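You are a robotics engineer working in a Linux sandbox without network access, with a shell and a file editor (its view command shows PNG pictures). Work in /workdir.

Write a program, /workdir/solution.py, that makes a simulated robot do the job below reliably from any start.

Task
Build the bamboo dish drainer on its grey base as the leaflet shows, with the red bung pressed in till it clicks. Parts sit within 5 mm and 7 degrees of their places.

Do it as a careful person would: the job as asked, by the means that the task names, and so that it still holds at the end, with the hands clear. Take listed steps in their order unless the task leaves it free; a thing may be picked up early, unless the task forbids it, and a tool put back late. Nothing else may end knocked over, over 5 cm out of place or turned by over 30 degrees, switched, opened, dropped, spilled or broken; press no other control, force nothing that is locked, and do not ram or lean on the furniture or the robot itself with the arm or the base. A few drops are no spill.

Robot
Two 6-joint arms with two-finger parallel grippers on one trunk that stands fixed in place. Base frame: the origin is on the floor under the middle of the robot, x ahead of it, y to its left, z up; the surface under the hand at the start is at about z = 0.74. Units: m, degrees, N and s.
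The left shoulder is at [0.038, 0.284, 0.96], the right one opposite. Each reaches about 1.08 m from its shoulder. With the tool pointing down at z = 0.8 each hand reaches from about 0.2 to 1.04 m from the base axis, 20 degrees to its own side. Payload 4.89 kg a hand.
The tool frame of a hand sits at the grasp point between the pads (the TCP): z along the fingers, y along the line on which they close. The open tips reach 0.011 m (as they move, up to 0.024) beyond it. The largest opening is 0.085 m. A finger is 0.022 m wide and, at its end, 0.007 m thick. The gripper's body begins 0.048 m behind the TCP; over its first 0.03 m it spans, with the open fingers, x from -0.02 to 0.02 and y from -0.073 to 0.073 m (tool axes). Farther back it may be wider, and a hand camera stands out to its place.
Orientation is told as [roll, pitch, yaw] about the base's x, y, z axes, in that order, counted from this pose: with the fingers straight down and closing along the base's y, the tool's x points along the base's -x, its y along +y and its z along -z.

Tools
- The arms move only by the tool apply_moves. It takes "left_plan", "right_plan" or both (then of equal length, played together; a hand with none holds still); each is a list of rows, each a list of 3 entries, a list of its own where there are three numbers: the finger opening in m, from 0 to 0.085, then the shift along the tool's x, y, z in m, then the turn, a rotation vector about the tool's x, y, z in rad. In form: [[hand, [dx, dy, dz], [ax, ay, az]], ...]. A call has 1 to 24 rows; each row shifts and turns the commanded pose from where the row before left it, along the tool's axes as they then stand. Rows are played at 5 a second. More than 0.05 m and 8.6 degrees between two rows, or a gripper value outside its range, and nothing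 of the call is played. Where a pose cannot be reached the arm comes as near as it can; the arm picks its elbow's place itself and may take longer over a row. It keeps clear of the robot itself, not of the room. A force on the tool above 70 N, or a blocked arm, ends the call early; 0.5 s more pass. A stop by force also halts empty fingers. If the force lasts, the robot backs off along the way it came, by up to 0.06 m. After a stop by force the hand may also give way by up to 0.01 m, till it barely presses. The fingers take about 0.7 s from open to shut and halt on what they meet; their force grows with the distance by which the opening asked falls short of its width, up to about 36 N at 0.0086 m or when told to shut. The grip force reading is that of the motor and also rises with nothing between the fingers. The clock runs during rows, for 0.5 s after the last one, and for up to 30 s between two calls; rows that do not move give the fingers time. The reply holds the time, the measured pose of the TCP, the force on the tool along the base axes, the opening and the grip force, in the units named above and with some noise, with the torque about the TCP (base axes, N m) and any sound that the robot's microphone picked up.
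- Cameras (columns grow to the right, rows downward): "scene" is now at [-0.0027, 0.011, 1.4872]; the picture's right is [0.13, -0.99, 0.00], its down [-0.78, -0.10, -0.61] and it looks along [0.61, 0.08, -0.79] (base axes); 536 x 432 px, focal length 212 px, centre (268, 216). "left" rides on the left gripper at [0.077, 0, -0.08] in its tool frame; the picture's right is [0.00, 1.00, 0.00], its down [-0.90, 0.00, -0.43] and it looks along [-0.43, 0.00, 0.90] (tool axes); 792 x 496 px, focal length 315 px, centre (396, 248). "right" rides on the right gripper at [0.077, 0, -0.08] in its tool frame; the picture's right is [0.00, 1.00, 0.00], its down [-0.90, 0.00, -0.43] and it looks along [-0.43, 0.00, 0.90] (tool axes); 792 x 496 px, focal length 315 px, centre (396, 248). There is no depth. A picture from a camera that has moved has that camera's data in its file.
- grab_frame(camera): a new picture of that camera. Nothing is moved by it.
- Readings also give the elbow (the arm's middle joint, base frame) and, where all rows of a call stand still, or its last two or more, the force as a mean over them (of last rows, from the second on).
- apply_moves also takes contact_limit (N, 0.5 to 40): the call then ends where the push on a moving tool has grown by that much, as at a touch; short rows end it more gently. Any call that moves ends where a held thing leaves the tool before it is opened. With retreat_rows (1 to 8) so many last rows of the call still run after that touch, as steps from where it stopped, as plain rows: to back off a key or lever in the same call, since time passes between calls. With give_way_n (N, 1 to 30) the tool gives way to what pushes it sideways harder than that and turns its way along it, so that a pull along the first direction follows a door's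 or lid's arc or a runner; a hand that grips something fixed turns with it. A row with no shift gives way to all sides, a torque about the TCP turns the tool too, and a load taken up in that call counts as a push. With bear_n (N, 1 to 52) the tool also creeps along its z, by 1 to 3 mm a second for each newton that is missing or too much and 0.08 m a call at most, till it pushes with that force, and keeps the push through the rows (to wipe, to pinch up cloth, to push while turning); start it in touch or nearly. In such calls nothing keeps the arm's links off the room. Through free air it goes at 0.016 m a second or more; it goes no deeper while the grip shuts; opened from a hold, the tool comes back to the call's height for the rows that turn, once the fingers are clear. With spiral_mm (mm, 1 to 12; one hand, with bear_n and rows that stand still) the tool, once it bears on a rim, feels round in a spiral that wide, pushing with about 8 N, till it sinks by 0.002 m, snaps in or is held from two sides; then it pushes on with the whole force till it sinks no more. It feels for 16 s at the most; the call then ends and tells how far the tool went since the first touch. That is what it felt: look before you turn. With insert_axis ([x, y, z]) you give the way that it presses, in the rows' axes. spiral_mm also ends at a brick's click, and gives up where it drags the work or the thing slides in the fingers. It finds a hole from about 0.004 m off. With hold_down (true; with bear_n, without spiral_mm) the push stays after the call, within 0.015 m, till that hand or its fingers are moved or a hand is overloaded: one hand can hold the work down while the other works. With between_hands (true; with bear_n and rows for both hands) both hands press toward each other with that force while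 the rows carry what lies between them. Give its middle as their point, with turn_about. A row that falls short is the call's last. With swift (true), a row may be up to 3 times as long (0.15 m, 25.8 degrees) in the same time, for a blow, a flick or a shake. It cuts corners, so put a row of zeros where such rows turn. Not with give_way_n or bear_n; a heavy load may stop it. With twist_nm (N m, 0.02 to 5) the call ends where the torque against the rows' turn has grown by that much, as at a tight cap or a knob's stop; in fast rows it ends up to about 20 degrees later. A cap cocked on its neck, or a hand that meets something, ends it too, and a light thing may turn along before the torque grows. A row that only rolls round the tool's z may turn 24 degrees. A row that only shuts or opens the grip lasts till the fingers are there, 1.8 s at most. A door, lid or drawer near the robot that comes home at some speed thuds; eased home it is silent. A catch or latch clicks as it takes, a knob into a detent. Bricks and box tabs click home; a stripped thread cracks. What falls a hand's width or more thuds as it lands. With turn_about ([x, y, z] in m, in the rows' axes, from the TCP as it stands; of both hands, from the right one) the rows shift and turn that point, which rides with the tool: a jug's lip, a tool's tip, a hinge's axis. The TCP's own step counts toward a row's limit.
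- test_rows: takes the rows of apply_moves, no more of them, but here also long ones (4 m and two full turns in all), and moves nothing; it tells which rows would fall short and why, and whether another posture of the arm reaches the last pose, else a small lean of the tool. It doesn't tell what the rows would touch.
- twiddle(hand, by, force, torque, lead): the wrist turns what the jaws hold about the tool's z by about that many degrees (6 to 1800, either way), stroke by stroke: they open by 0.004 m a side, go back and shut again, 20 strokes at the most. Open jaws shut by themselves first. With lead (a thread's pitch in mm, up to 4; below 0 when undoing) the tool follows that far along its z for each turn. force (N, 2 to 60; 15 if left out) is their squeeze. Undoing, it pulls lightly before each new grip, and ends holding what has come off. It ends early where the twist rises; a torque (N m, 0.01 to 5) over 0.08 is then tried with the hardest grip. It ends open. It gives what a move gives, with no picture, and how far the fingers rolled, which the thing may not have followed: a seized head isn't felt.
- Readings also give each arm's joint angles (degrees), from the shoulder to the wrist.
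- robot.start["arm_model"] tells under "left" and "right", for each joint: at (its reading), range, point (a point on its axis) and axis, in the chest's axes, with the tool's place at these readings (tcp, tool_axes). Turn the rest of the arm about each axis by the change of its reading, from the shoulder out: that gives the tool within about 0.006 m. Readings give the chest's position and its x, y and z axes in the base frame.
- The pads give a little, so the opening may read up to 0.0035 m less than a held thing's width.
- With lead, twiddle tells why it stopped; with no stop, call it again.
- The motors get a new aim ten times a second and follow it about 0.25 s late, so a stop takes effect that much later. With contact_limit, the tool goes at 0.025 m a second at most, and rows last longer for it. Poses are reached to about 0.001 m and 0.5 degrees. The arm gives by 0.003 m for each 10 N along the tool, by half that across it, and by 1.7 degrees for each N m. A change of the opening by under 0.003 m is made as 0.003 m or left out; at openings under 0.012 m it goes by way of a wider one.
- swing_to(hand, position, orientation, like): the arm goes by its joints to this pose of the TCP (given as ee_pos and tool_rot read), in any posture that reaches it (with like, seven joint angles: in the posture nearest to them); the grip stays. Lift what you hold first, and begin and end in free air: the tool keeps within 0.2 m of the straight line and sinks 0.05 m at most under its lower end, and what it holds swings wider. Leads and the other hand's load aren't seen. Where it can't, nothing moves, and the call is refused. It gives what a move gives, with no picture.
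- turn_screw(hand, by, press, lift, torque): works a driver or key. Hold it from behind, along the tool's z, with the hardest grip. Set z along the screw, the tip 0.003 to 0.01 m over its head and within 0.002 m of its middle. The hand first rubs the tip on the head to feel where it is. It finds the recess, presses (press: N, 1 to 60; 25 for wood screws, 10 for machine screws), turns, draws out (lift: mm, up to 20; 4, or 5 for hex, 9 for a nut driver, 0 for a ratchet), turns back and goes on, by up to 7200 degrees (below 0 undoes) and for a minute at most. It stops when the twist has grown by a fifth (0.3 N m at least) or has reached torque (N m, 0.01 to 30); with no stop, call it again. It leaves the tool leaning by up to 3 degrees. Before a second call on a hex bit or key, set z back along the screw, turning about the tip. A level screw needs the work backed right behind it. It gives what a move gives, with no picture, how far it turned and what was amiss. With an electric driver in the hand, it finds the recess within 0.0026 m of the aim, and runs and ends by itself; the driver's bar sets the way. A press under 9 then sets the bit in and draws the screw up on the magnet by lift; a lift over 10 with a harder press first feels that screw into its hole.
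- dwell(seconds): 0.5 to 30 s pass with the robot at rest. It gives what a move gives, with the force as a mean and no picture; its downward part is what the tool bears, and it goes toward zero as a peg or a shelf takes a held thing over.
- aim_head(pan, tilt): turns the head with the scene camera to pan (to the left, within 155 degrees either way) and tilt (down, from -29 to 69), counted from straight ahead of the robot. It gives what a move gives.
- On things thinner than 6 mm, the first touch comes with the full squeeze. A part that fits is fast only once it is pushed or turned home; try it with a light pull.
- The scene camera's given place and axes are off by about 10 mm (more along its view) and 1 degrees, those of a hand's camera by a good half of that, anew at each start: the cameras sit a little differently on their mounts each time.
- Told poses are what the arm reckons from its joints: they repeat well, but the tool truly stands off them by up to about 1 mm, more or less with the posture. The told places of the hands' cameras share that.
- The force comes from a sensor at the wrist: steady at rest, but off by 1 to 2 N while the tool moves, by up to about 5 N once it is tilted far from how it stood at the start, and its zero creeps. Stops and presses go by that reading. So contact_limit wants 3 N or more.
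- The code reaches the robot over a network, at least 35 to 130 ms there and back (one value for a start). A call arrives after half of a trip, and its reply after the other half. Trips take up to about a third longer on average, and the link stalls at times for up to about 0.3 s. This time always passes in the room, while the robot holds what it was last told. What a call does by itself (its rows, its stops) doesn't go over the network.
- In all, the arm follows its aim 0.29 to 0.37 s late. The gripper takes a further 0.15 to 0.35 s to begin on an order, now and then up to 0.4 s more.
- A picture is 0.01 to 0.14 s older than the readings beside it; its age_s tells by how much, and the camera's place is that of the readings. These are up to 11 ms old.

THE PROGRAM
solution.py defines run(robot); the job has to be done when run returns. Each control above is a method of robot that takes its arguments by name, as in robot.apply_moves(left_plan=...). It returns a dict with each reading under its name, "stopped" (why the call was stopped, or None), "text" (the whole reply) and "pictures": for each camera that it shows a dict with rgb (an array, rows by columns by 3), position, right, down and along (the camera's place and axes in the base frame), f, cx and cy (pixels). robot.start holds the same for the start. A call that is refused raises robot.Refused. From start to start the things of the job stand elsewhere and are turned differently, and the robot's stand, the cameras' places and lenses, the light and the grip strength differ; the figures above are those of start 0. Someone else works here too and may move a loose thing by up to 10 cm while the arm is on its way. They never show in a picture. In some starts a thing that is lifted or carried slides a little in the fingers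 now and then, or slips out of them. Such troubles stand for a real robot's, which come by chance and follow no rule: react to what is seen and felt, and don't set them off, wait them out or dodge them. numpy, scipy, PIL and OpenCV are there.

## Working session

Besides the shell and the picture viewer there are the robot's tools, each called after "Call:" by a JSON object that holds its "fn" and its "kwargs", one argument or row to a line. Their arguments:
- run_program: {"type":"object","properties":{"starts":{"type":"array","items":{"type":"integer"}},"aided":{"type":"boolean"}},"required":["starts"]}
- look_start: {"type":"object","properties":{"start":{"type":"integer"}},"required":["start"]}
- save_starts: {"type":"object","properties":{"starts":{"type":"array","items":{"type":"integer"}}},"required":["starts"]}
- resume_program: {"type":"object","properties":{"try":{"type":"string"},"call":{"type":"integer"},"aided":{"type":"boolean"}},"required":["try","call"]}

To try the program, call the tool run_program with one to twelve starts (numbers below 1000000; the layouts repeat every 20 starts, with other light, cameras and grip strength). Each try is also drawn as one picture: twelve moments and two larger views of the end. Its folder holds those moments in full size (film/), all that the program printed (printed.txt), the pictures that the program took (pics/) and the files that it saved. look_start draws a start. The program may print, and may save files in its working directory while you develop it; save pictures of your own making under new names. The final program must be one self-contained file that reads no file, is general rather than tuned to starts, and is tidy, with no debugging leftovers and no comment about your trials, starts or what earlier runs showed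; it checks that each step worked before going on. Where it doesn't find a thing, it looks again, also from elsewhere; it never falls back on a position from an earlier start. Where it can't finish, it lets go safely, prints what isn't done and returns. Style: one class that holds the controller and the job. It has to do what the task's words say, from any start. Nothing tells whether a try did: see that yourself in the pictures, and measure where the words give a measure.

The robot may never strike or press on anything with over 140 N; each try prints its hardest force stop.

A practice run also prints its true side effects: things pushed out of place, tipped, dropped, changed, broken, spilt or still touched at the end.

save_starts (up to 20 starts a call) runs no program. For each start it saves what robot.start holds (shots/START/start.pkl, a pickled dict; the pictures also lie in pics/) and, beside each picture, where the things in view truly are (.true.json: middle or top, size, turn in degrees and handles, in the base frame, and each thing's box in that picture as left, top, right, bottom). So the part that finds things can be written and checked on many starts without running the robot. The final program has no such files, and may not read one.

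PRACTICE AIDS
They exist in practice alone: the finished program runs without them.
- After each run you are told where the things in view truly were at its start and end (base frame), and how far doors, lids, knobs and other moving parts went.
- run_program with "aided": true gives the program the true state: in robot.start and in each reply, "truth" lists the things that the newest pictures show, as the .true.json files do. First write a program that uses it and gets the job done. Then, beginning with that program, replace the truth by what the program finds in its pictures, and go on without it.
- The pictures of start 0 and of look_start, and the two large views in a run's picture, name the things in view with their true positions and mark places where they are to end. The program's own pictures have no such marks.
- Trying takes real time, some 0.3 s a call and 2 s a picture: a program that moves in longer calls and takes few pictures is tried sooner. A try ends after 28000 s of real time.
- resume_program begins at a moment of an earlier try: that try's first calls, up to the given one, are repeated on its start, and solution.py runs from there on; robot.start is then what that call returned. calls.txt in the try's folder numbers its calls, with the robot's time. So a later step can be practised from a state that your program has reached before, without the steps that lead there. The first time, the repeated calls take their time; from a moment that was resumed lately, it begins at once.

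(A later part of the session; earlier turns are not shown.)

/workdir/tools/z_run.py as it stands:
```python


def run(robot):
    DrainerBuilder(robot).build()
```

Call:
{"fn": "run_program", "kwargs": {
  "starts": [3078,3084,3006,3002,3008,3017,3041,3047,3074,3099,3106,2072]
}}

```text
start 3078: the program ran to its end; ended at 532 s after 291 calls; force stops 0; side effects: none; picture: runs/041_start3078/film.png
truly, at the start (base frame, m): notched drainer foot middle [0.63, 0.255, 0.76], turned 87.0 degrees; drilled drainer rail middle [0.7, 0.371, 0.761], turned 0.0 degrees; notched drainer foot middle [0.68, 0.215, 0.76], turned -90.0 degrees; drilled drainer rail middle [0.7, 0.319, 0.761], turned 0.0 degrees; plate peg middle [0.806, -0.35, 0.799], turned -95.0 degrees; plate peg middle [0.802, -0.4, 0.799], turned -95.0 degrees; plate peg middle [0.763, -0.296, 0.799], turned -95.0 degrees; plate peg middle [0.758, -0.346, 0.799], turned -95.0 degrees; plate peg middle [0.754, -0.396, 0.799], turned -95.0 degrees; tall glass post middle [0.81, -0.3, 0.823], turned -95.0 degrees; plate peg middle [0.749, -0.446, 0.799], turned -95.0 degrees; plate peg middle [0.715, -0.292, 0.799], turned -95.0 degrees; plate peg middle [0.71, -0.342, 0.799], turned -95.0 degrees; plate peg middle [0.706, -0.392, 0.799], turned -95.0 degrees; plate peg middle [0.702, -0.441, 0.799], turned -95.0 degrees; tall glass post middle [0.797, -0.45, 0.823], turned -95.0 degrees
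truly, at the end (base frame, m): notched drainer foot middle [0.73, 0.098, 0.758], turned 90.0 degrees; drilled drainer rail middle [0.688, -0.007, 0.763], turned -90.0 degrees; notched drainer foot middle [0.731, -0.112, 0.758], turned -90.0 degrees; drilled drainer rail middle [0.773, -0.007, 0.763], turned -90.0 degrees; plate peg middle [0.688, -0.055, 0.81], turned 13.0 degrees; plate peg middle [0.688, -0.023, 0.81], turned 12.0 degrees; plate peg middle [0.688, 0.009, 0.81], turned -28.0 degrees; plate peg middle [0.688, 0.041, 0.81], turned -34.0 degrees; plate peg middle [0.688, 0.073, 0.81], turned -52.0 degrees; tall glass post middle [0.688, -0.087, 0.834], turned -81.0 degrees; plate peg middle [0.773, -0.055, 0.81], turned -27.0 degrees; plate peg middle [0.772, -0.023, 0.81], turned -38.0 degrees; plate peg middle [0.773, 0.009, 0.81], turned -50.0 degrees; plate peg middle [0.773, 0.041, 0.81], turned -29.0 degrees; plate peg middle [0.773, 0.073, 0.81], turned -33.0 degrees; tall glass post middle [0.773, -0.087, 0.834], turned -71.0 degrees
The bung has clicked home.
The drainer is built.
calls 291 t 532.4

start 3084: the program ran to its end; ended at 596 s after 310 calls; force stops 0; side effects: none; picture: runs/041_start3084/film.png
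truly, at the start (base frame, m): notched drainer foot middle [0.53, 0.317, 0.76], turned -90.0 degrees; drilled drainer rail middle [0.55, 0.421, 0.761], turned 0.0 degrees; notched drainer foot middle [0.53, 0.265, 0.76], turned -90.0 degrees; drilled drainer rail middle [0.55, 0.369, 0.761], turned 0.0 degrees; plate peg middle [0.659, -0.293, 0.799], turned -89.0 degrees; plate peg middle [0.66, -0.343, 0.799], turned -89.0 degrees; plate peg middle [0.61, -0.244, 0.799], turned -89.0 degrees; plate peg middle [0.611, -0.294, 0.799], turned -89.0 degrees; plate peg middle [0.612, -0.344, 0.799], turned -89.0 degrees; tall glass post middle [0.658, -0.243, 0.823], turned -89.0 degrees; plate peg middle [0.612, -0.394, 0.799], turned -89.0 degrees; plate peg middle [0.562, -0.245, 0.799], turned -89.0 degrees; plate peg middle [0.563, -0.295, 0.799], turned -89.0 degrees; plate peg middle [0.564, -0.345, 0.799], turned -89.0 degrees; plate peg middle [0.564, -0.395, 0.799], turned -89.0 degrees; tall glass post middle [0.66, -0.393, 0.823], turned -89.0 degrees
truly, at the end (base frame, m): notched drainer foot middle [0.58, -0.062, 0.758], turned -90.0 degrees; drilled drainer rail middle [0.538, 0.043, 0.763], turned -90.0 degrees; notched drainer foot middle [0.581, 0.148, 0.758], turned -90.0 degrees; drilled drainer rail middle [0.623, 0.042, 0.763], turned -90.0 degrees; plate peg middle [0.538, 0.026, 0.81], turned -73.0 degrees; plate peg middle [0.538, -0.006, 0.81], turned 13.0 degrees; plate peg middle [0.622, -0.006, 0.81], turned -22.0 degrees; plate peg middle [0.539, 0.122, 0.81], turned -37.0 degrees; plate peg middle [0.538, 0.09, 0.81], turned -25.0 degrees; tall glass post middle [0.622, -0.038, 0.834], turned -57.0 degrees; plate peg middle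 [0.538, 0.058, 0.81], turned -25.0 degrees; plate peg middle [0.623, 0.122, 0.81], turned -57.0 degrees; plate peg middle [0.623, 0.09, 0.81], turned -38.0 degrees; plate peg middle [0.623, 0.058, 0.81], turned -30.0 degrees; plate peg middle [0.622, 0.026, 0.81], turned -15.0 degrees; tall glass post middle [0.538, -0.038, 0.834], turned -42.0 degrees
The bung has clicked home.
Trouble: the cup has left the fingers
The drainer is built.
calls 310 t 595.6

start 3006: the program ran to its end; ended at 567 s after 294 calls; force stops 0; side effects: none; picture: runs/041_start3006/film.png
truly, at the start (base frame, m): notched drainer foot middle [0.678, 0.32, 0.76], turned -93.0 degrees; drilled drainer rail middle [0.704, 0.423, 0.761], turned -3.0 degrees; notched drainer foot middle [0.693, 0.259, 0.76], turned -107.0 degrees; drilled drainer rail middle [0.701, 0.371, 0.761], turned -3.0 degrees; plate peg middle [0.802, -0.292, 0.799], turned -93.0 degrees; plate peg middle [0.799, -0.342, 0.799], turned -93.0 degrees; plate peg middle [0.757, -0.24, 0.799], turned -93.0 degrees; plate peg middle [0.754, -0.29, 0.799], turned -93.0 degrees; plate peg middle [0.752, -0.34, 0.799], turned -93.0 degrees; tall glass post middle [0.805, -0.242, 0.823], turned -93.0 degrees; plate peg middle [0.749, -0.39, 0.799], turned -93.0 degrees; plate peg middle [0.709, -0.237, 0.799], turned -93.0 degrees; plate peg middle [0.706, -0.287, 0.799], turned -93.0 degrees; plate peg middle [0.704, -0.337, 0.799], turned -93.0 degrees; plate peg middle [0.701, -0.387, 0.799], turned -93.0 degrees; tall glass post middle [0.797, -0.392, 0.823], turned -93.0 degrees
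truly, at the end (base frame, m): notched drainer foot middle [0.731, 0.149, 0.758], turned -90.0 degrees; drilled drainer rail middle [0.689, 0.044, 0.763], turned -90.0 degrees; notched drainer foot middle [0.731, -0.061, 0.758], turned -90.0 degrees; drilled drainer rail middle [0.773, 0.044, 0.763], turned -90.0 degrees; plate peg middle [0.689, -0.004, 0.81], turned -74.0 degrees; plate peg middle [0.689, 0.028, 0.81], turned 5.0 degrees; plate peg middle [0.689, 0.06, 0.81], turned -41.0 degrees; plate peg middle [0.689, 0.092, 0.81], turned -38.0 degrees; plate peg middle [0.689, 0.124, 0.81], turned -45.0 degrees; tall glass post middle [0.689, -0.036, 0.834], turned -80.0 degrees; plate peg middle [0.773, -0.004, 0.81], turned -43.0 degrees; plate peg middle [0.773, 0.028, 0.81], turned -42.0 degrees; plate peg middle [0.773, 0.06, 0.81], turned -27.0 degrees; plate peg middle [0.773, 0.092, 0.81], turned -29.0 degrees; plate peg middle [0.773, 0.124, 0.81], turned -59.0 degrees; tall glass post middle [0.773, -0.036, 0.834], turned -71.0 degrees
The bung has clicked home.
The drainer is built.
calls 294 t 567.2

start 3002: the program ran to its end; ended at 584 s after 297 calls; force stops 0; side effects: none; picture: runs/041_start3002/film.png
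truly, at the start (base frame, m): notched drainer foot middle [0.53, 0.417, 0.76], turned -90.0 degrees; drilled drainer rail middle [0.55, 0.521, 0.761], turned 0.0 degrees; notched drainer foot middle [0.53, 0.365, 0.76], turned -90.0 degrees; drilled drainer rail middle [0.55, 0.469, 0.761], turned 0.0 degrees; plate peg middle [0.636, -0.207, 0.799], turned -91.0 degrees; plate peg middle [0.636, -0.257, 0.799], turned -91.0 degrees; plate peg middle [0.589, -0.157, 0.799], turned -91.0 degrees; plate peg middle [0.588, -0.207, 0.799], turned -91.0 degrees; plate peg middle [0.588, -0.257, 0.799], turned -91.0 degrees; tall glass post middle [0.637, -0.157, 0.823], turned -91.0 degrees; plate peg middle [0.587, -0.307, 0.799], turned -91.0 degrees; plate peg middle [0.541, -0.156, 0.799], turned -91.0 degrees; plate peg middle [0.54, -0.206, 0.799], turned -91.0 degrees; plate peg middle [0.54, -0.256, 0.799], turned -91.0 degrees; plate peg middle [0.539, -0.306, 0.799], turned -91.0 degrees; tall glass post middle [0.635, -0.307, 0.823], turned -91.0 degrees
truly, at the end (base frame, m): notched drainer foot middle [0.581, 0.249, 0.758], turned -90.0 degrees; drilled drainer rail middle [0.623, 0.144, 0.763], turned -90.0 degrees; notched drainer foot middle [0.581, 0.039, 0.758], turned -90.0 degrees; drilled drainer rail middle [0.539, 0.144, 0.763], turned -90.0 degrees; plate peg middle [0.54, 0.096, 0.81], turned -76.0 degrees; plate peg middle [0.54, 0.128, 0.81], turned 11.0 degrees; plate peg middle [0.54, 0.16, 0.81], turned -47.0 degrees; plate peg middle [0.54, 0.192, 0.81], turned -43.0 degrees; plate peg middle [0.54, 0.224, 0.81], turned -54.0 degrees; tall glass post middle [0.539, 0.064, 0.834], turned -66.0 degrees; plate peg middle [0.624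, 0.096, 0.81], turned -22.0 degrees; plate peg middle [0.624, 0.128, 0.81], turned -40.0 degrees; plate peg middle [0.624, 0.16, 0.81], turned -36.0 degrees; plate peg middle [0.624, 0.192, 0.81], turned -41.0 degrees; plate peg middle [0.623, 0.224, 0.81], turned -56.0 degrees; tall glass post middle [0.623, 0.064, 0.834], turned -63.0 degrees
The bung has clicked home.
The drainer is built.
calls 297 t 583.7

start 3008: the program ran to its end; ended at 548 s after 298 calls; force stops 0; side effects: none; picture: runs/041_start3008/film.png
truly, at the start (base frame, m): notched drainer foot middle [0.481, 0.486, 0.752], turned 100.0 degrees; drilled drainer rail middle [0.5, 0.421, 0.761], turned 0.0 degrees; notched drainer foot middle [0.471, 0.274, 0.76], turned -124.0 degrees; drilled drainer rail middle [0.5, 0.369, 0.761], turned 0.0 degrees; plate peg middle [0.595, -0.28, 0.799], turned -83.0 degrees; plate peg middle [0.601, -0.33, 0.799], turned -83.0 degrees; plate peg middle [0.542, -0.236, 0.799], turned -83.0 degrees; plate peg middle [0.548, -0.286, 0.799], turned -83.0 degrees; plate peg middle [0.554, -0.336, 0.799], turned -83.0 degrees; tall glass post middle [0.59, -0.231, 0.823], turned -83.0 degrees; plate peg middle [0.559, -0.385, 0.799], turned -83.0 degrees; plate peg middle [0.494, -0.242, 0.799], turned -83.0 degrees; plate peg middle [0.5, -0.291, 0.799], turned -83.0 degrees; plate peg middle [0.506, -0.341, 0.799], turned -83.0 degrees; plate peg middle [0.512, -0.391, 0.799], turned -83.0 degrees; tall glass post middle [0.607, -0.38, 0.823], turned -83.0 degrees
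truly, at the end (base frame, m): notched drainer foot middle [0.531, -0.061, 0.758], turned 90.0 degrees; drilled drainer rail middle [0.573, 0.044, 0.763], turned -90.0 degrees; notched drainer foot middle [0.531, 0.149, 0.758], turned -90.0 degrees; drilled drainer rail middle [0.489, 0.044, 0.763], turned -90.0 degrees; plate peg middle [0.489, 0.028, 0.81], turned 7.0 degrees; plate peg middle [0.489, -0.004, 0.81], turned 8.0 degrees; plate peg middle [0.574, -0.004, 0.81], turned -25.0 degrees; plate peg middle [0.489, 0.124, 0.81], turned -39.0 degrees; plate peg middle [0.489, 0.092, 0.81], turned -11.0 degrees; tall glass post middle [0.574, -0.036, 0.834], turned -53.0 degrees; plate peg middle [0.489, 0.06, 0.81], turned -10.0 degrees; plate peg middle [0.573, 0.124, 0.81], turned -62.0 degrees; plate peg middle [0.574, 0.092, 0.81], turned -20.0 degrees; plate peg middle [0.574, 0.06, 0.81], turned -9.0 degrees; plate peg middle [0.574, 0.028, 0.81], turned -20.0 degrees; tall glass post middle [0.489, -0.036, 0.834], turned -36.0 degrees
The bung has clicked home.
The drainer is built.
calls 298 t 547.8

start 3017: the program ran to its end; ended at 635 s after 332 calls; force stops 0; side effects: none; picture: runs/041_start3017/film.png
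truly, at the start (base frame, m): notched drainer foot middle [0.68, 0.417, 0.76], turned -90.0 degrees; drilled drainer rail middle [0.7, 0.521, 0.761], turned 0.0 degrees; notched drainer foot middle [0.699, 0.582, 0.749], turned 88.0 degrees; drilled drainer rail middle [0.7, 0.469, 0.761], turned 0.0 degrees; plate peg middle [0.805, -0.202, 0.799], turned -90.0 degrees; plate peg middle [0.805, -0.252, 0.799], turned -90.0 degrees; plate peg middle [0.757, -0.152, 0.799], turned -90.0 degrees; plate peg middle [0.757, -0.202, 0.799], turned -90.0 degrees; plate peg middle [0.757, -0.252, 0.799], turned -90.0 degrees; tall glass post middle [0.805, -0.152, 0.823], turned -90.0 degrees; plate peg middle [0.757, -0.302, 0.799], turned -90.0 degrees; plate peg middle [0.709, -0.152, 0.799], turned -90.0 degrees; plate peg middle [0.709, -0.202, 0.799], turned -90.0 degrees; plate peg middle [0.709, -0.252, 0.799], turned -90.0 degrees; plate peg middle [0.709, -0.302, 0.799], turned -90.0 degrees; tall glass post middle [0.805, -0.302, 0.823], turned -90.0 degrees
truly, at the end (base frame, m): notched drainer foot middle [0.73, 0.249, 0.758], turned -90.0 degrees; drilled drainer rail middle [0.688, 0.144, 0.763], turned -90.0 degrees; notched drainer foot middle [0.73, 0.039, 0.758], turned -90.0 degrees; drilled drainer rail middle [0.772, 0.144, 0.763], turned -90.0 degrees; plate peg middle [0.688, 0.096, 0.81], turned -71.0 degrees; plate peg middle [0.688, 0.128, 0.81], turned 10.0 degrees; plate peg middle [0.688, 0.16, 0.81], turned -36.0 degrees; plate peg middle [0.687, 0.192, 0.81], turned -34.0 degrees; plate peg middle [0.687, 0.224, 0.81], turned -46.0 degrees; tall glass post middle [0.688, 0.064, 0.834], turned -76.0 degrees; plate peg middle [0.773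, 0.096, 0.81], turned -32.0 degrees; plate peg middle [0.772, 0.16, 0.81], turned -117.0 degrees; plate peg middle [0.772, 0.192, 0.81], turned -117.0 degrees; plate peg middle [0.772, 0.224, 0.81], turned -55.0 degrees; plate peg middle [0.773, 0.128, 0.81], turned -27.0 degrees; tall glass post middle [0.772, 0.064, 0.834], turned -79.0 degrees
The bung has clicked home.
Trouble: the rail is no longer where it was
The drainer is built.
calls 332 t 635.0

start 3041: the program ran to its end; ended at 647 s after 357 calls; force stops 0; side effects: none; picture: runs/041_start3041/film.png
truly, at the start (base frame, m): notched drainer foot middle [0.63, 0.267, 0.76], turned -90.0 degrees; drilled drainer rail middle [0.65, 0.371, 0.761], turned 0.0 degrees; notched drainer foot middle [0.63, 0.215, 0.76], turned -90.0 degrees; drilled drainer rail middle [0.65, 0.319, 0.761], turned 0.0 degrees; plate peg middle [0.739, -0.357, 0.799], turned -87.0 degrees; plate peg middle [0.742, -0.407, 0.799], turned -87.0 degrees; plate peg middle [0.688, -0.309, 0.799], turned -87.0 degrees; plate peg middle [0.691, -0.359, 0.799], turned -87.0 degrees; plate peg middle [0.694, -0.409, 0.799], turned -87.0 degrees; tall glass post middle [0.736, -0.307, 0.823], turned -87.0 degrees; plate peg middle [0.697, -0.459, 0.799], turned -87.0 degrees; plate peg middle [0.64, -0.312, 0.799], turned -87.0 degrees; plate peg middle [0.643, -0.362, 0.799], turned -87.0 degrees; plate peg middle [0.646, -0.412, 0.799], turned -87.0 degrees; plate peg middle [0.649, -0.462, 0.799], turned -87.0 degrees; tall glass post middle [0.744, -0.456, 0.823], turned -87.0 degrees
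truly, at the end (base frame, m): notched drainer foot middle [0.681, 0.099, 0.758], turned -90.0 degrees; drilled drainer rail middle [0.723, -0.006, 0.763], turned -90.0 degrees; notched drainer foot middle [0.681, -0.111, 0.758], turned -90.0 degrees; drilled drainer rail middle [0.639, -0.006, 0.763], turned -90.0 degrees; plate peg middle [0.64, -0.021, 0.81], turned 8.0 degrees; plate peg middle [0.64, -0.054, 0.81], turned 3.0 degrees; plate peg middle [0.723, -0.053, 0.81], turned -23.0 degrees; plate peg middle [0.639, 0.075, 0.81], turned -52.0 degrees; plate peg middle [0.64, 0.042, 0.81], turned -21.0 degrees; tall glass post middle [0.723, -0.085, 0.834], turned -69.0 degrees; plate peg middle [0.64, 0.01, 0.81], turned -16.0 degrees; plate peg middle [0.724, 0.074, 0.81], turned -60.0 degrees; plate peg middle [0.723, 0.043, 0.81], turned -20.0 degrees; plate peg middle [0.723, 0.01, 0.81], turned -12.0 degrees; plate peg middle [0.723, -0.022, 0.81], turned -15.0 degrees; tall glass post middle [0.639, -0.086, 0.834], turned -61.0 degrees
The bung has clicked home.
The drainer is built.
calls 357 t 647.4

start 3047: the program ran to its end; ended at 621 s after 328 calls; force stops 0; side effects: none; picture: runs/041_start3047/film.png
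truly, at the start (base frame, m): notched drainer foot middle [0.53, 0.317, 0.76], turned -90.0 degrees; drilled drainer rail middle [0.562, 0.472, 0.753], turned -1.0 degrees; notched drainer foot middle [0.53, 0.265, 0.76], turned -90.0 degrees; drilled drainer rail middle [0.55, 0.369, 0.761], turned 0.0 degrees; plate peg middle [0.633, -0.303, 0.799], turned -94.0 degrees; plate peg middle [0.629, -0.353, 0.799], turned -94.0 degrees; plate peg middle [0.588, -0.25, 0.799], turned -94.0 degrees; plate peg middle [0.585, -0.299, 0.799], turned -94.0 degrees; plate peg middle [0.581, -0.349, 0.799], turned -94.0 degrees; tall glass post middle [0.636, -0.253, 0.823], turned -94.0 degrees; plate peg middle [0.578, -0.399, 0.799], turned -94.0 degrees; plate peg middle [0.54, -0.246, 0.799], turned -94.0 degrees; plate peg middle [0.537, -0.296, 0.799], turned -94.0 degrees; plate peg middle [0.533, -0.346, 0.799], turned -94.0 degrees; plate peg middle [0.53, -0.396, 0.799], turned -94.0 degrees; tall glass post middle [0.626, -0.403, 0.823], turned -94.0 degrees
truly, at the end (base frame, m): notched drainer foot middle [0.579, -0.062, 0.758], turned -90.0 degrees; drilled drainer rail middle [0.538, 0.043, 0.763], turned -90.0 degrees; notched drainer foot middle [0.581, 0.148, 0.758], turned -90.0 degrees; drilled drainer rail middle [0.622, 0.043, 0.763], turned -91.0 degrees; plate peg middle [0.538, -0.006, 0.81], turned -72.0 degrees; plate peg middle [0.538, 0.027, 0.81], turned 18.0 degrees; plate peg middle [0.539, 0.059, 0.81], turned -38.0 degrees; plate peg middle [0.538, 0.091, 0.81], turned -37.0 degrees; plate peg middle [0.539, 0.123, 0.81], turned -42.0 degrees; tall glass post middle [0.538, -0.037, 0.834], turned -66.0 degrees; plate peg middle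 [0.622, -0.005, 0.81], turned -16.0 degrees; plate peg middle [0.622, 0.027, 0.81], turned -43.0 degrees; plate peg middle [0.622, 0.059, 0.81], turned -26.0 degrees; plate peg middle [0.623, 0.091, 0.81], turned -28.0 degrees; plate peg middle [0.623, 0.123, 0.81], turned -44.0 degrees; tall glass post middle [0.621, -0.038, 0.834], turned -59.0 degrees
The bung has clicked home.
The drainer is built.
calls 328 t 621.1

start 3074: the program ran to its end; ended at 545 s after 295 calls; force stops 0; side effects: none; picture: runs/041_start3074/film.png
truly, at the start (base frame, m): notched drainer foot middle [0.527, 0.373, 0.76], turned -93.0 degrees; drilled drainer rail middle [0.553, 0.475, 0.761], turned -3.0 degrees; notched drainer foot middle [0.524, 0.321, 0.76], turned -93.0 degrees; drilled drainer rail middle [0.55, 0.423, 0.761], turned -3.0 degrees; plate peg middle [0.628, -0.231, 0.799], turned -88.0 degrees; plate peg middle [0.63, -0.281, 0.799], turned -88.0 degrees; plate peg middle [0.578, -0.183, 0.799], turned -88.0 degrees; plate peg middle [0.58, -0.233, 0.799], turned -88.0 degrees; plate peg middle [0.582, -0.283, 0.799], turned -88.0 degrees; tall glass post middle [0.626, -0.181, 0.823], turned -88.0 degrees; plate peg middle [0.585, -0.333, 0.799], turned -88.0 degrees; plate peg middle [0.53, -0.185, 0.799], turned -88.0 degrees; plate peg middle [0.532, -0.235, 0.799], turned -88.0 degrees; plate peg middle [0.535, -0.285, 0.799], turned -88.0 degrees; plate peg middle [0.537, -0.335, 0.799], turned -88.0 degrees; tall glass post middle [0.632, -0.331, 0.823], turned -88.0 degrees
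truly, at the end (base frame, m): notched drainer foot middle [0.58, -0.012, 0.758], turned -90.0 degrees; drilled drainer rail middle [0.538, 0.094, 0.763], turned -90.0 degrees; notched drainer foot middle [0.581, 0.198, 0.758], turned -90.0 degrees; drilled drainer rail middle [0.623, 0.093, 0.763], turned -90.0 degrees; plate peg middle [0.539, 0.078, 0.81], turned 11.0 degrees; plate peg middle [0.538, 0.046, 0.81], turned -5.0 degrees; plate peg middle [0.622, 0.044, 0.81], turned -50.0 degrees; plate peg middle [0.539, 0.174, 0.81], turned -55.0 degrees; plate peg middle [0.539, 0.142, 0.81], turned -27.0 degrees; tall glass post middle [0.622, 0.012, 0.834], turned -73.0 degrees; plate peg middle [0.539, 0.11, 0.81], turned -20.0 degrees; plate peg middle [0.623, 0.172, 0.81], turned -65.0 degrees; plate peg middle [0.623, 0.141, 0.81], turned -27.0 degrees; plate peg middle [0.623, 0.108, 0.81], turned -28.0 degrees; plate peg middle [0.623, 0.077, 0.81], turned -19.0 degrees; tall glass post middle [0.538, 0.014, 0.834], turned -53.0 degrees
The bung has clicked home.
The drainer is built.
calls 295 t 544.7

start 3099: the program ran to its end; ended at 543 s after 297 calls; force stops 0; side effects: none; picture: runs/041_start3099/film.png
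truly, at the start (base frame, m): notched drainer foot middle [0.53, 0.417, 0.76], turned -90.0 degrees; drilled drainer rail middle [0.555, 0.55, 0.761], turned 159.0 degrees; notched drainer foot middle [0.54, 0.354, 0.76], turned 77.0 degrees; drilled drainer rail middle [0.55, 0.469, 0.761], turned 0.0 degrees; plate peg middle [0.633, -0.181, 0.799], turned -87.0 degrees; plate peg middle [0.635, -0.231, 0.799], turned -87.0 degrees; plate peg middle [0.582, -0.133, 0.799], turned -87.0 degrees; plate peg middle [0.585, -0.183, 0.799], turned -87.0 degrees; plate peg middle [0.587, -0.233, 0.799], turned -87.0 degrees; tall glass post middle [0.63, -0.131, 0.823], turned -87.0 degrees; plate peg middle [0.59, -0.283, 0.799], turned -87.0 degrees; plate peg middle [0.535, -0.135, 0.799], turned -87.0 degrees; plate peg middle [0.537, -0.185, 0.799], turned -87.0 degrees; plate peg middle [0.539, -0.235, 0.799], turned -87.0 degrees; plate peg middle [0.542, -0.285, 0.799], turned -87.0 degrees; tall glass post middle [0.638, -0.281, 0.823], turned -87.0 degrees
truly, at the end (base frame, m): notched drainer foot middle [0.58, 0.248, 0.758], turned -90.0 degrees; drilled drainer rail middle [0.538, 0.144, 0.763], turned 90.0 degrees; notched drainer foot middle [0.58, 0.039, 0.758], turned 90.0 degrees; drilled drainer rail middle [0.622, 0.144, 0.763], turned -90.0 degrees; plate peg middle [0.538, 0.128, 0.81], turned -70.0 degrees; plate peg middle [0.538, 0.096, 0.81], turned -77.0 degrees; plate peg middle [0.623, 0.096, 0.81], turned -55.0 degrees; plate peg middle [0.538, 0.224, 0.81], turned -57.0 degrees; plate peg middle [0.538, 0.192, 0.81], turned -37.0 degrees; tall glass post middle [0.623, 0.064, 0.834], turned -71.0 degrees; plate peg middle [0.538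, 0.16, 0.81], turned -45.0 degrees; plate peg middle [0.622, 0.224, 0.81], turned -73.0 degrees; plate peg middle [0.622, 0.192, 0.81], turned -45.0 degrees; plate peg middle [0.622, 0.16, 0.81], turned -49.0 degrees; plate peg middle [0.623, 0.128, 0.81], turned -19.0 degrees; tall glass post middle [0.538, 0.064, 0.834], turned -65.0 degrees
The bung has clicked home.
The drainer is built.
calls 297 t 543.2

start 3106: the program ran to its end; ended at 540 s after 291 calls; force stops 0; side effects: none; picture: runs/041_start3106/film.png
truly, at the start (base frame, m): notched drainer foot middle [0.678, 0.32, 0.76], turned -93.0 degrees; drilled drainer rail middle [0.704, 0.423, 0.761], turned -3.0 degrees; notched drainer foot middle [0.693, 0.259, 0.76], turned -107.0 degrees; drilled drainer rail middle [0.701, 0.371, 0.761], turned -3.0 degrees; plate peg middle [0.802, -0.292, 0.799], turned -93.0 degrees; plate peg middle [0.799, -0.342, 0.799], turned -93.0 degrees; plate peg middle [0.757, -0.24, 0.799], turned -93.0 degrees; plate peg middle [0.754, -0.29, 0.799], turned -93.0 degrees; plate peg middle [0.752, -0.34, 0.799], turned -93.0 degrees; tall glass post middle [0.805, -0.242, 0.823], turned -93.0 degrees; plate peg middle [0.749, -0.39, 0.799], turned -93.0 degrees; plate peg middle [0.709, -0.237, 0.799], turned -93.0 degrees; plate peg middle [0.706, -0.287, 0.799], turned -93.0 degrees; plate peg middle [0.704, -0.337, 0.799], turned -93.0 degrees; plate peg middle [0.701, -0.387, 0.799], turned -93.0 degrees; tall glass post middle [0.797, -0.392, 0.823], turned -93.0 degrees
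truly, at the end (base frame, m): notched drainer foot middle [0.731, 0.148, 0.758], turned -90.0 degrees; drilled drainer rail middle [0.688, 0.042, 0.763], turned -90.0 degrees; notched drainer foot middle [0.73, -0.062, 0.758], turned -90.0 degrees; drilled drainer rail middle [0.772, 0.042, 0.763], turned -90.0 degrees; plate peg middle [0.688, -0.006, 0.81], turned -65.0 degrees; plate peg middle [0.688, 0.026, 0.81], turned 5.0 degrees; plate peg middle [0.688, 0.058, 0.81], turned -36.0 degrees; plate peg middle [0.689, 0.09, 0.81], turned -30.0 degrees; plate peg middle [0.688, 0.122, 0.81], turned -58.0 degrees; tall glass post middle [0.688, -0.038, 0.834], turned -75.0 degrees; plate peg middle [0.772, -0.006, 0.81], turned -26.0 degrees; plate peg middle [0.772, 0.026, 0.81], turned -37.0 degrees; plate peg middle [0.772, 0.058, 0.81], turned -31.0 degrees; plate peg middle [0.773, 0.09, 0.81], turned -23.0 degrees; plate peg middle [0.773, 0.122, 0.81], turned -42.0 degrees; tall glass post middle [0.772, -0.038, 0.834], turned -95.0 degrees
The bung has clicked home.
The drainer is built.
calls 291 t 540.1

start 2072: the program ran to its end; ended at 660 s after 343 calls; force stops 0; side effects: none; picture: runs/041_start2072/film.png
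truly, at the start (base frame, m): notched drainer foot middle [0.626, 0.411, 0.76], turned -95.0 degrees; drilled drainer rail middle [0.656, 0.513, 0.761], turned -5.0 degrees; notched drainer foot middle [0.622, 0.359, 0.76], turned -95.0 degrees; drilled drainer rail middle [0.651, 0.461, 0.761], turned -5.0 degrees; plate peg middle [0.758, -0.187, 0.799], turned -92.0 degrees; plate peg middle [0.755, -0.237, 0.799], turned -92.0 degrees; plate peg middle [0.712, -0.135, 0.799], turned -92.0 degrees; plate peg middle [0.71, -0.185, 0.799], turned -92.0 degrees; plate peg middle [0.708, -0.235, 0.799], turned -92.0 degrees; tall glass post middle [0.76, -0.137, 0.823], turned -92.0 degrees; plate peg middle [0.705, -0.284, 0.799], turned -92.0 degrees; plate peg middle [0.664, -0.133, 0.799], turned -92.0 degrees; plate peg middle [0.662, -0.183, 0.799], turned -92.0 degrees; plate peg middle [0.66, -0.233, 0.799], turned -92.0 degrees; plate peg middle [0.657, -0.282, 0.799], turned -92.0 degrees; tall glass post middle [0.753, -0.287, 0.823], turned -92.0 degrees
truly, at the end (base frame, m): notched drainer foot middle [0.681, 0.039, 0.758], turned -90.0 degrees; drilled drainer rail middle [0.638, 0.143, 0.763], turned -90.0 degrees; notched drainer foot middle [0.68, 0.248, 0.758], turned -90.0 degrees; drilled drainer rail middle [0.722, 0.143, 0.763], turned -90.0 degrees; plate peg middle [0.638, 0.095, 0.81], turned -77.0 degrees; plate peg middle [0.638, 0.127, 0.81], turned -80.0 degrees; plate peg middle [0.638, 0.159, 0.81], turned -46.0 degrees; plate peg middle [0.638, 0.191, 0.81], turned -43.0 degrees; plate peg middle [0.638, 0.223, 0.81], turned -60.0 degrees; tall glass post middle [0.638, 0.063, 0.834], turned -82.0 degrees; plate peg middle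 [0.722, 0.095, 0.81], turned -14.0 degrees; plate peg middle [0.722, 0.127, 0.81], turned -46.0 degrees; plate peg middle [0.722, 0.159, 0.81], turned -49.0 degrees; plate peg middle [0.722, 0.191, 0.81], turned -49.0 degrees; plate peg middle [0.722, 0.223, 0.81], turned -25.0 degrees; tall glass post middle [0.722, 0.063, 0.834], turned -62.0 degrees
Trouble: the bung is no longer where it was
The bung has clicked home.
The drainer is built.
calls 343 t 659.5
```

```bash
cd /workdir && cat tools/final.sh && tools/final.sh; wc solution.py; ls finals/ | tail
```

```text
#!/bin/bash
cd /workdir; cat src/[a-y]_*.py tools/z_run.py | grep -v DBG > solution.py; python3 -c "import ast;ast.parse(open('solution.py').read())"; wc -l solution.py; awk 'length>120{print FILENAME": "FNR}' solution.py; mkdir -p finals; cp solution.py finals/$(date +%d_%H%M).py
1799 solution.py
 1799 11891 94449 solution.py
26_1235.py
26_1705.py
26_2007.py
src_032
```

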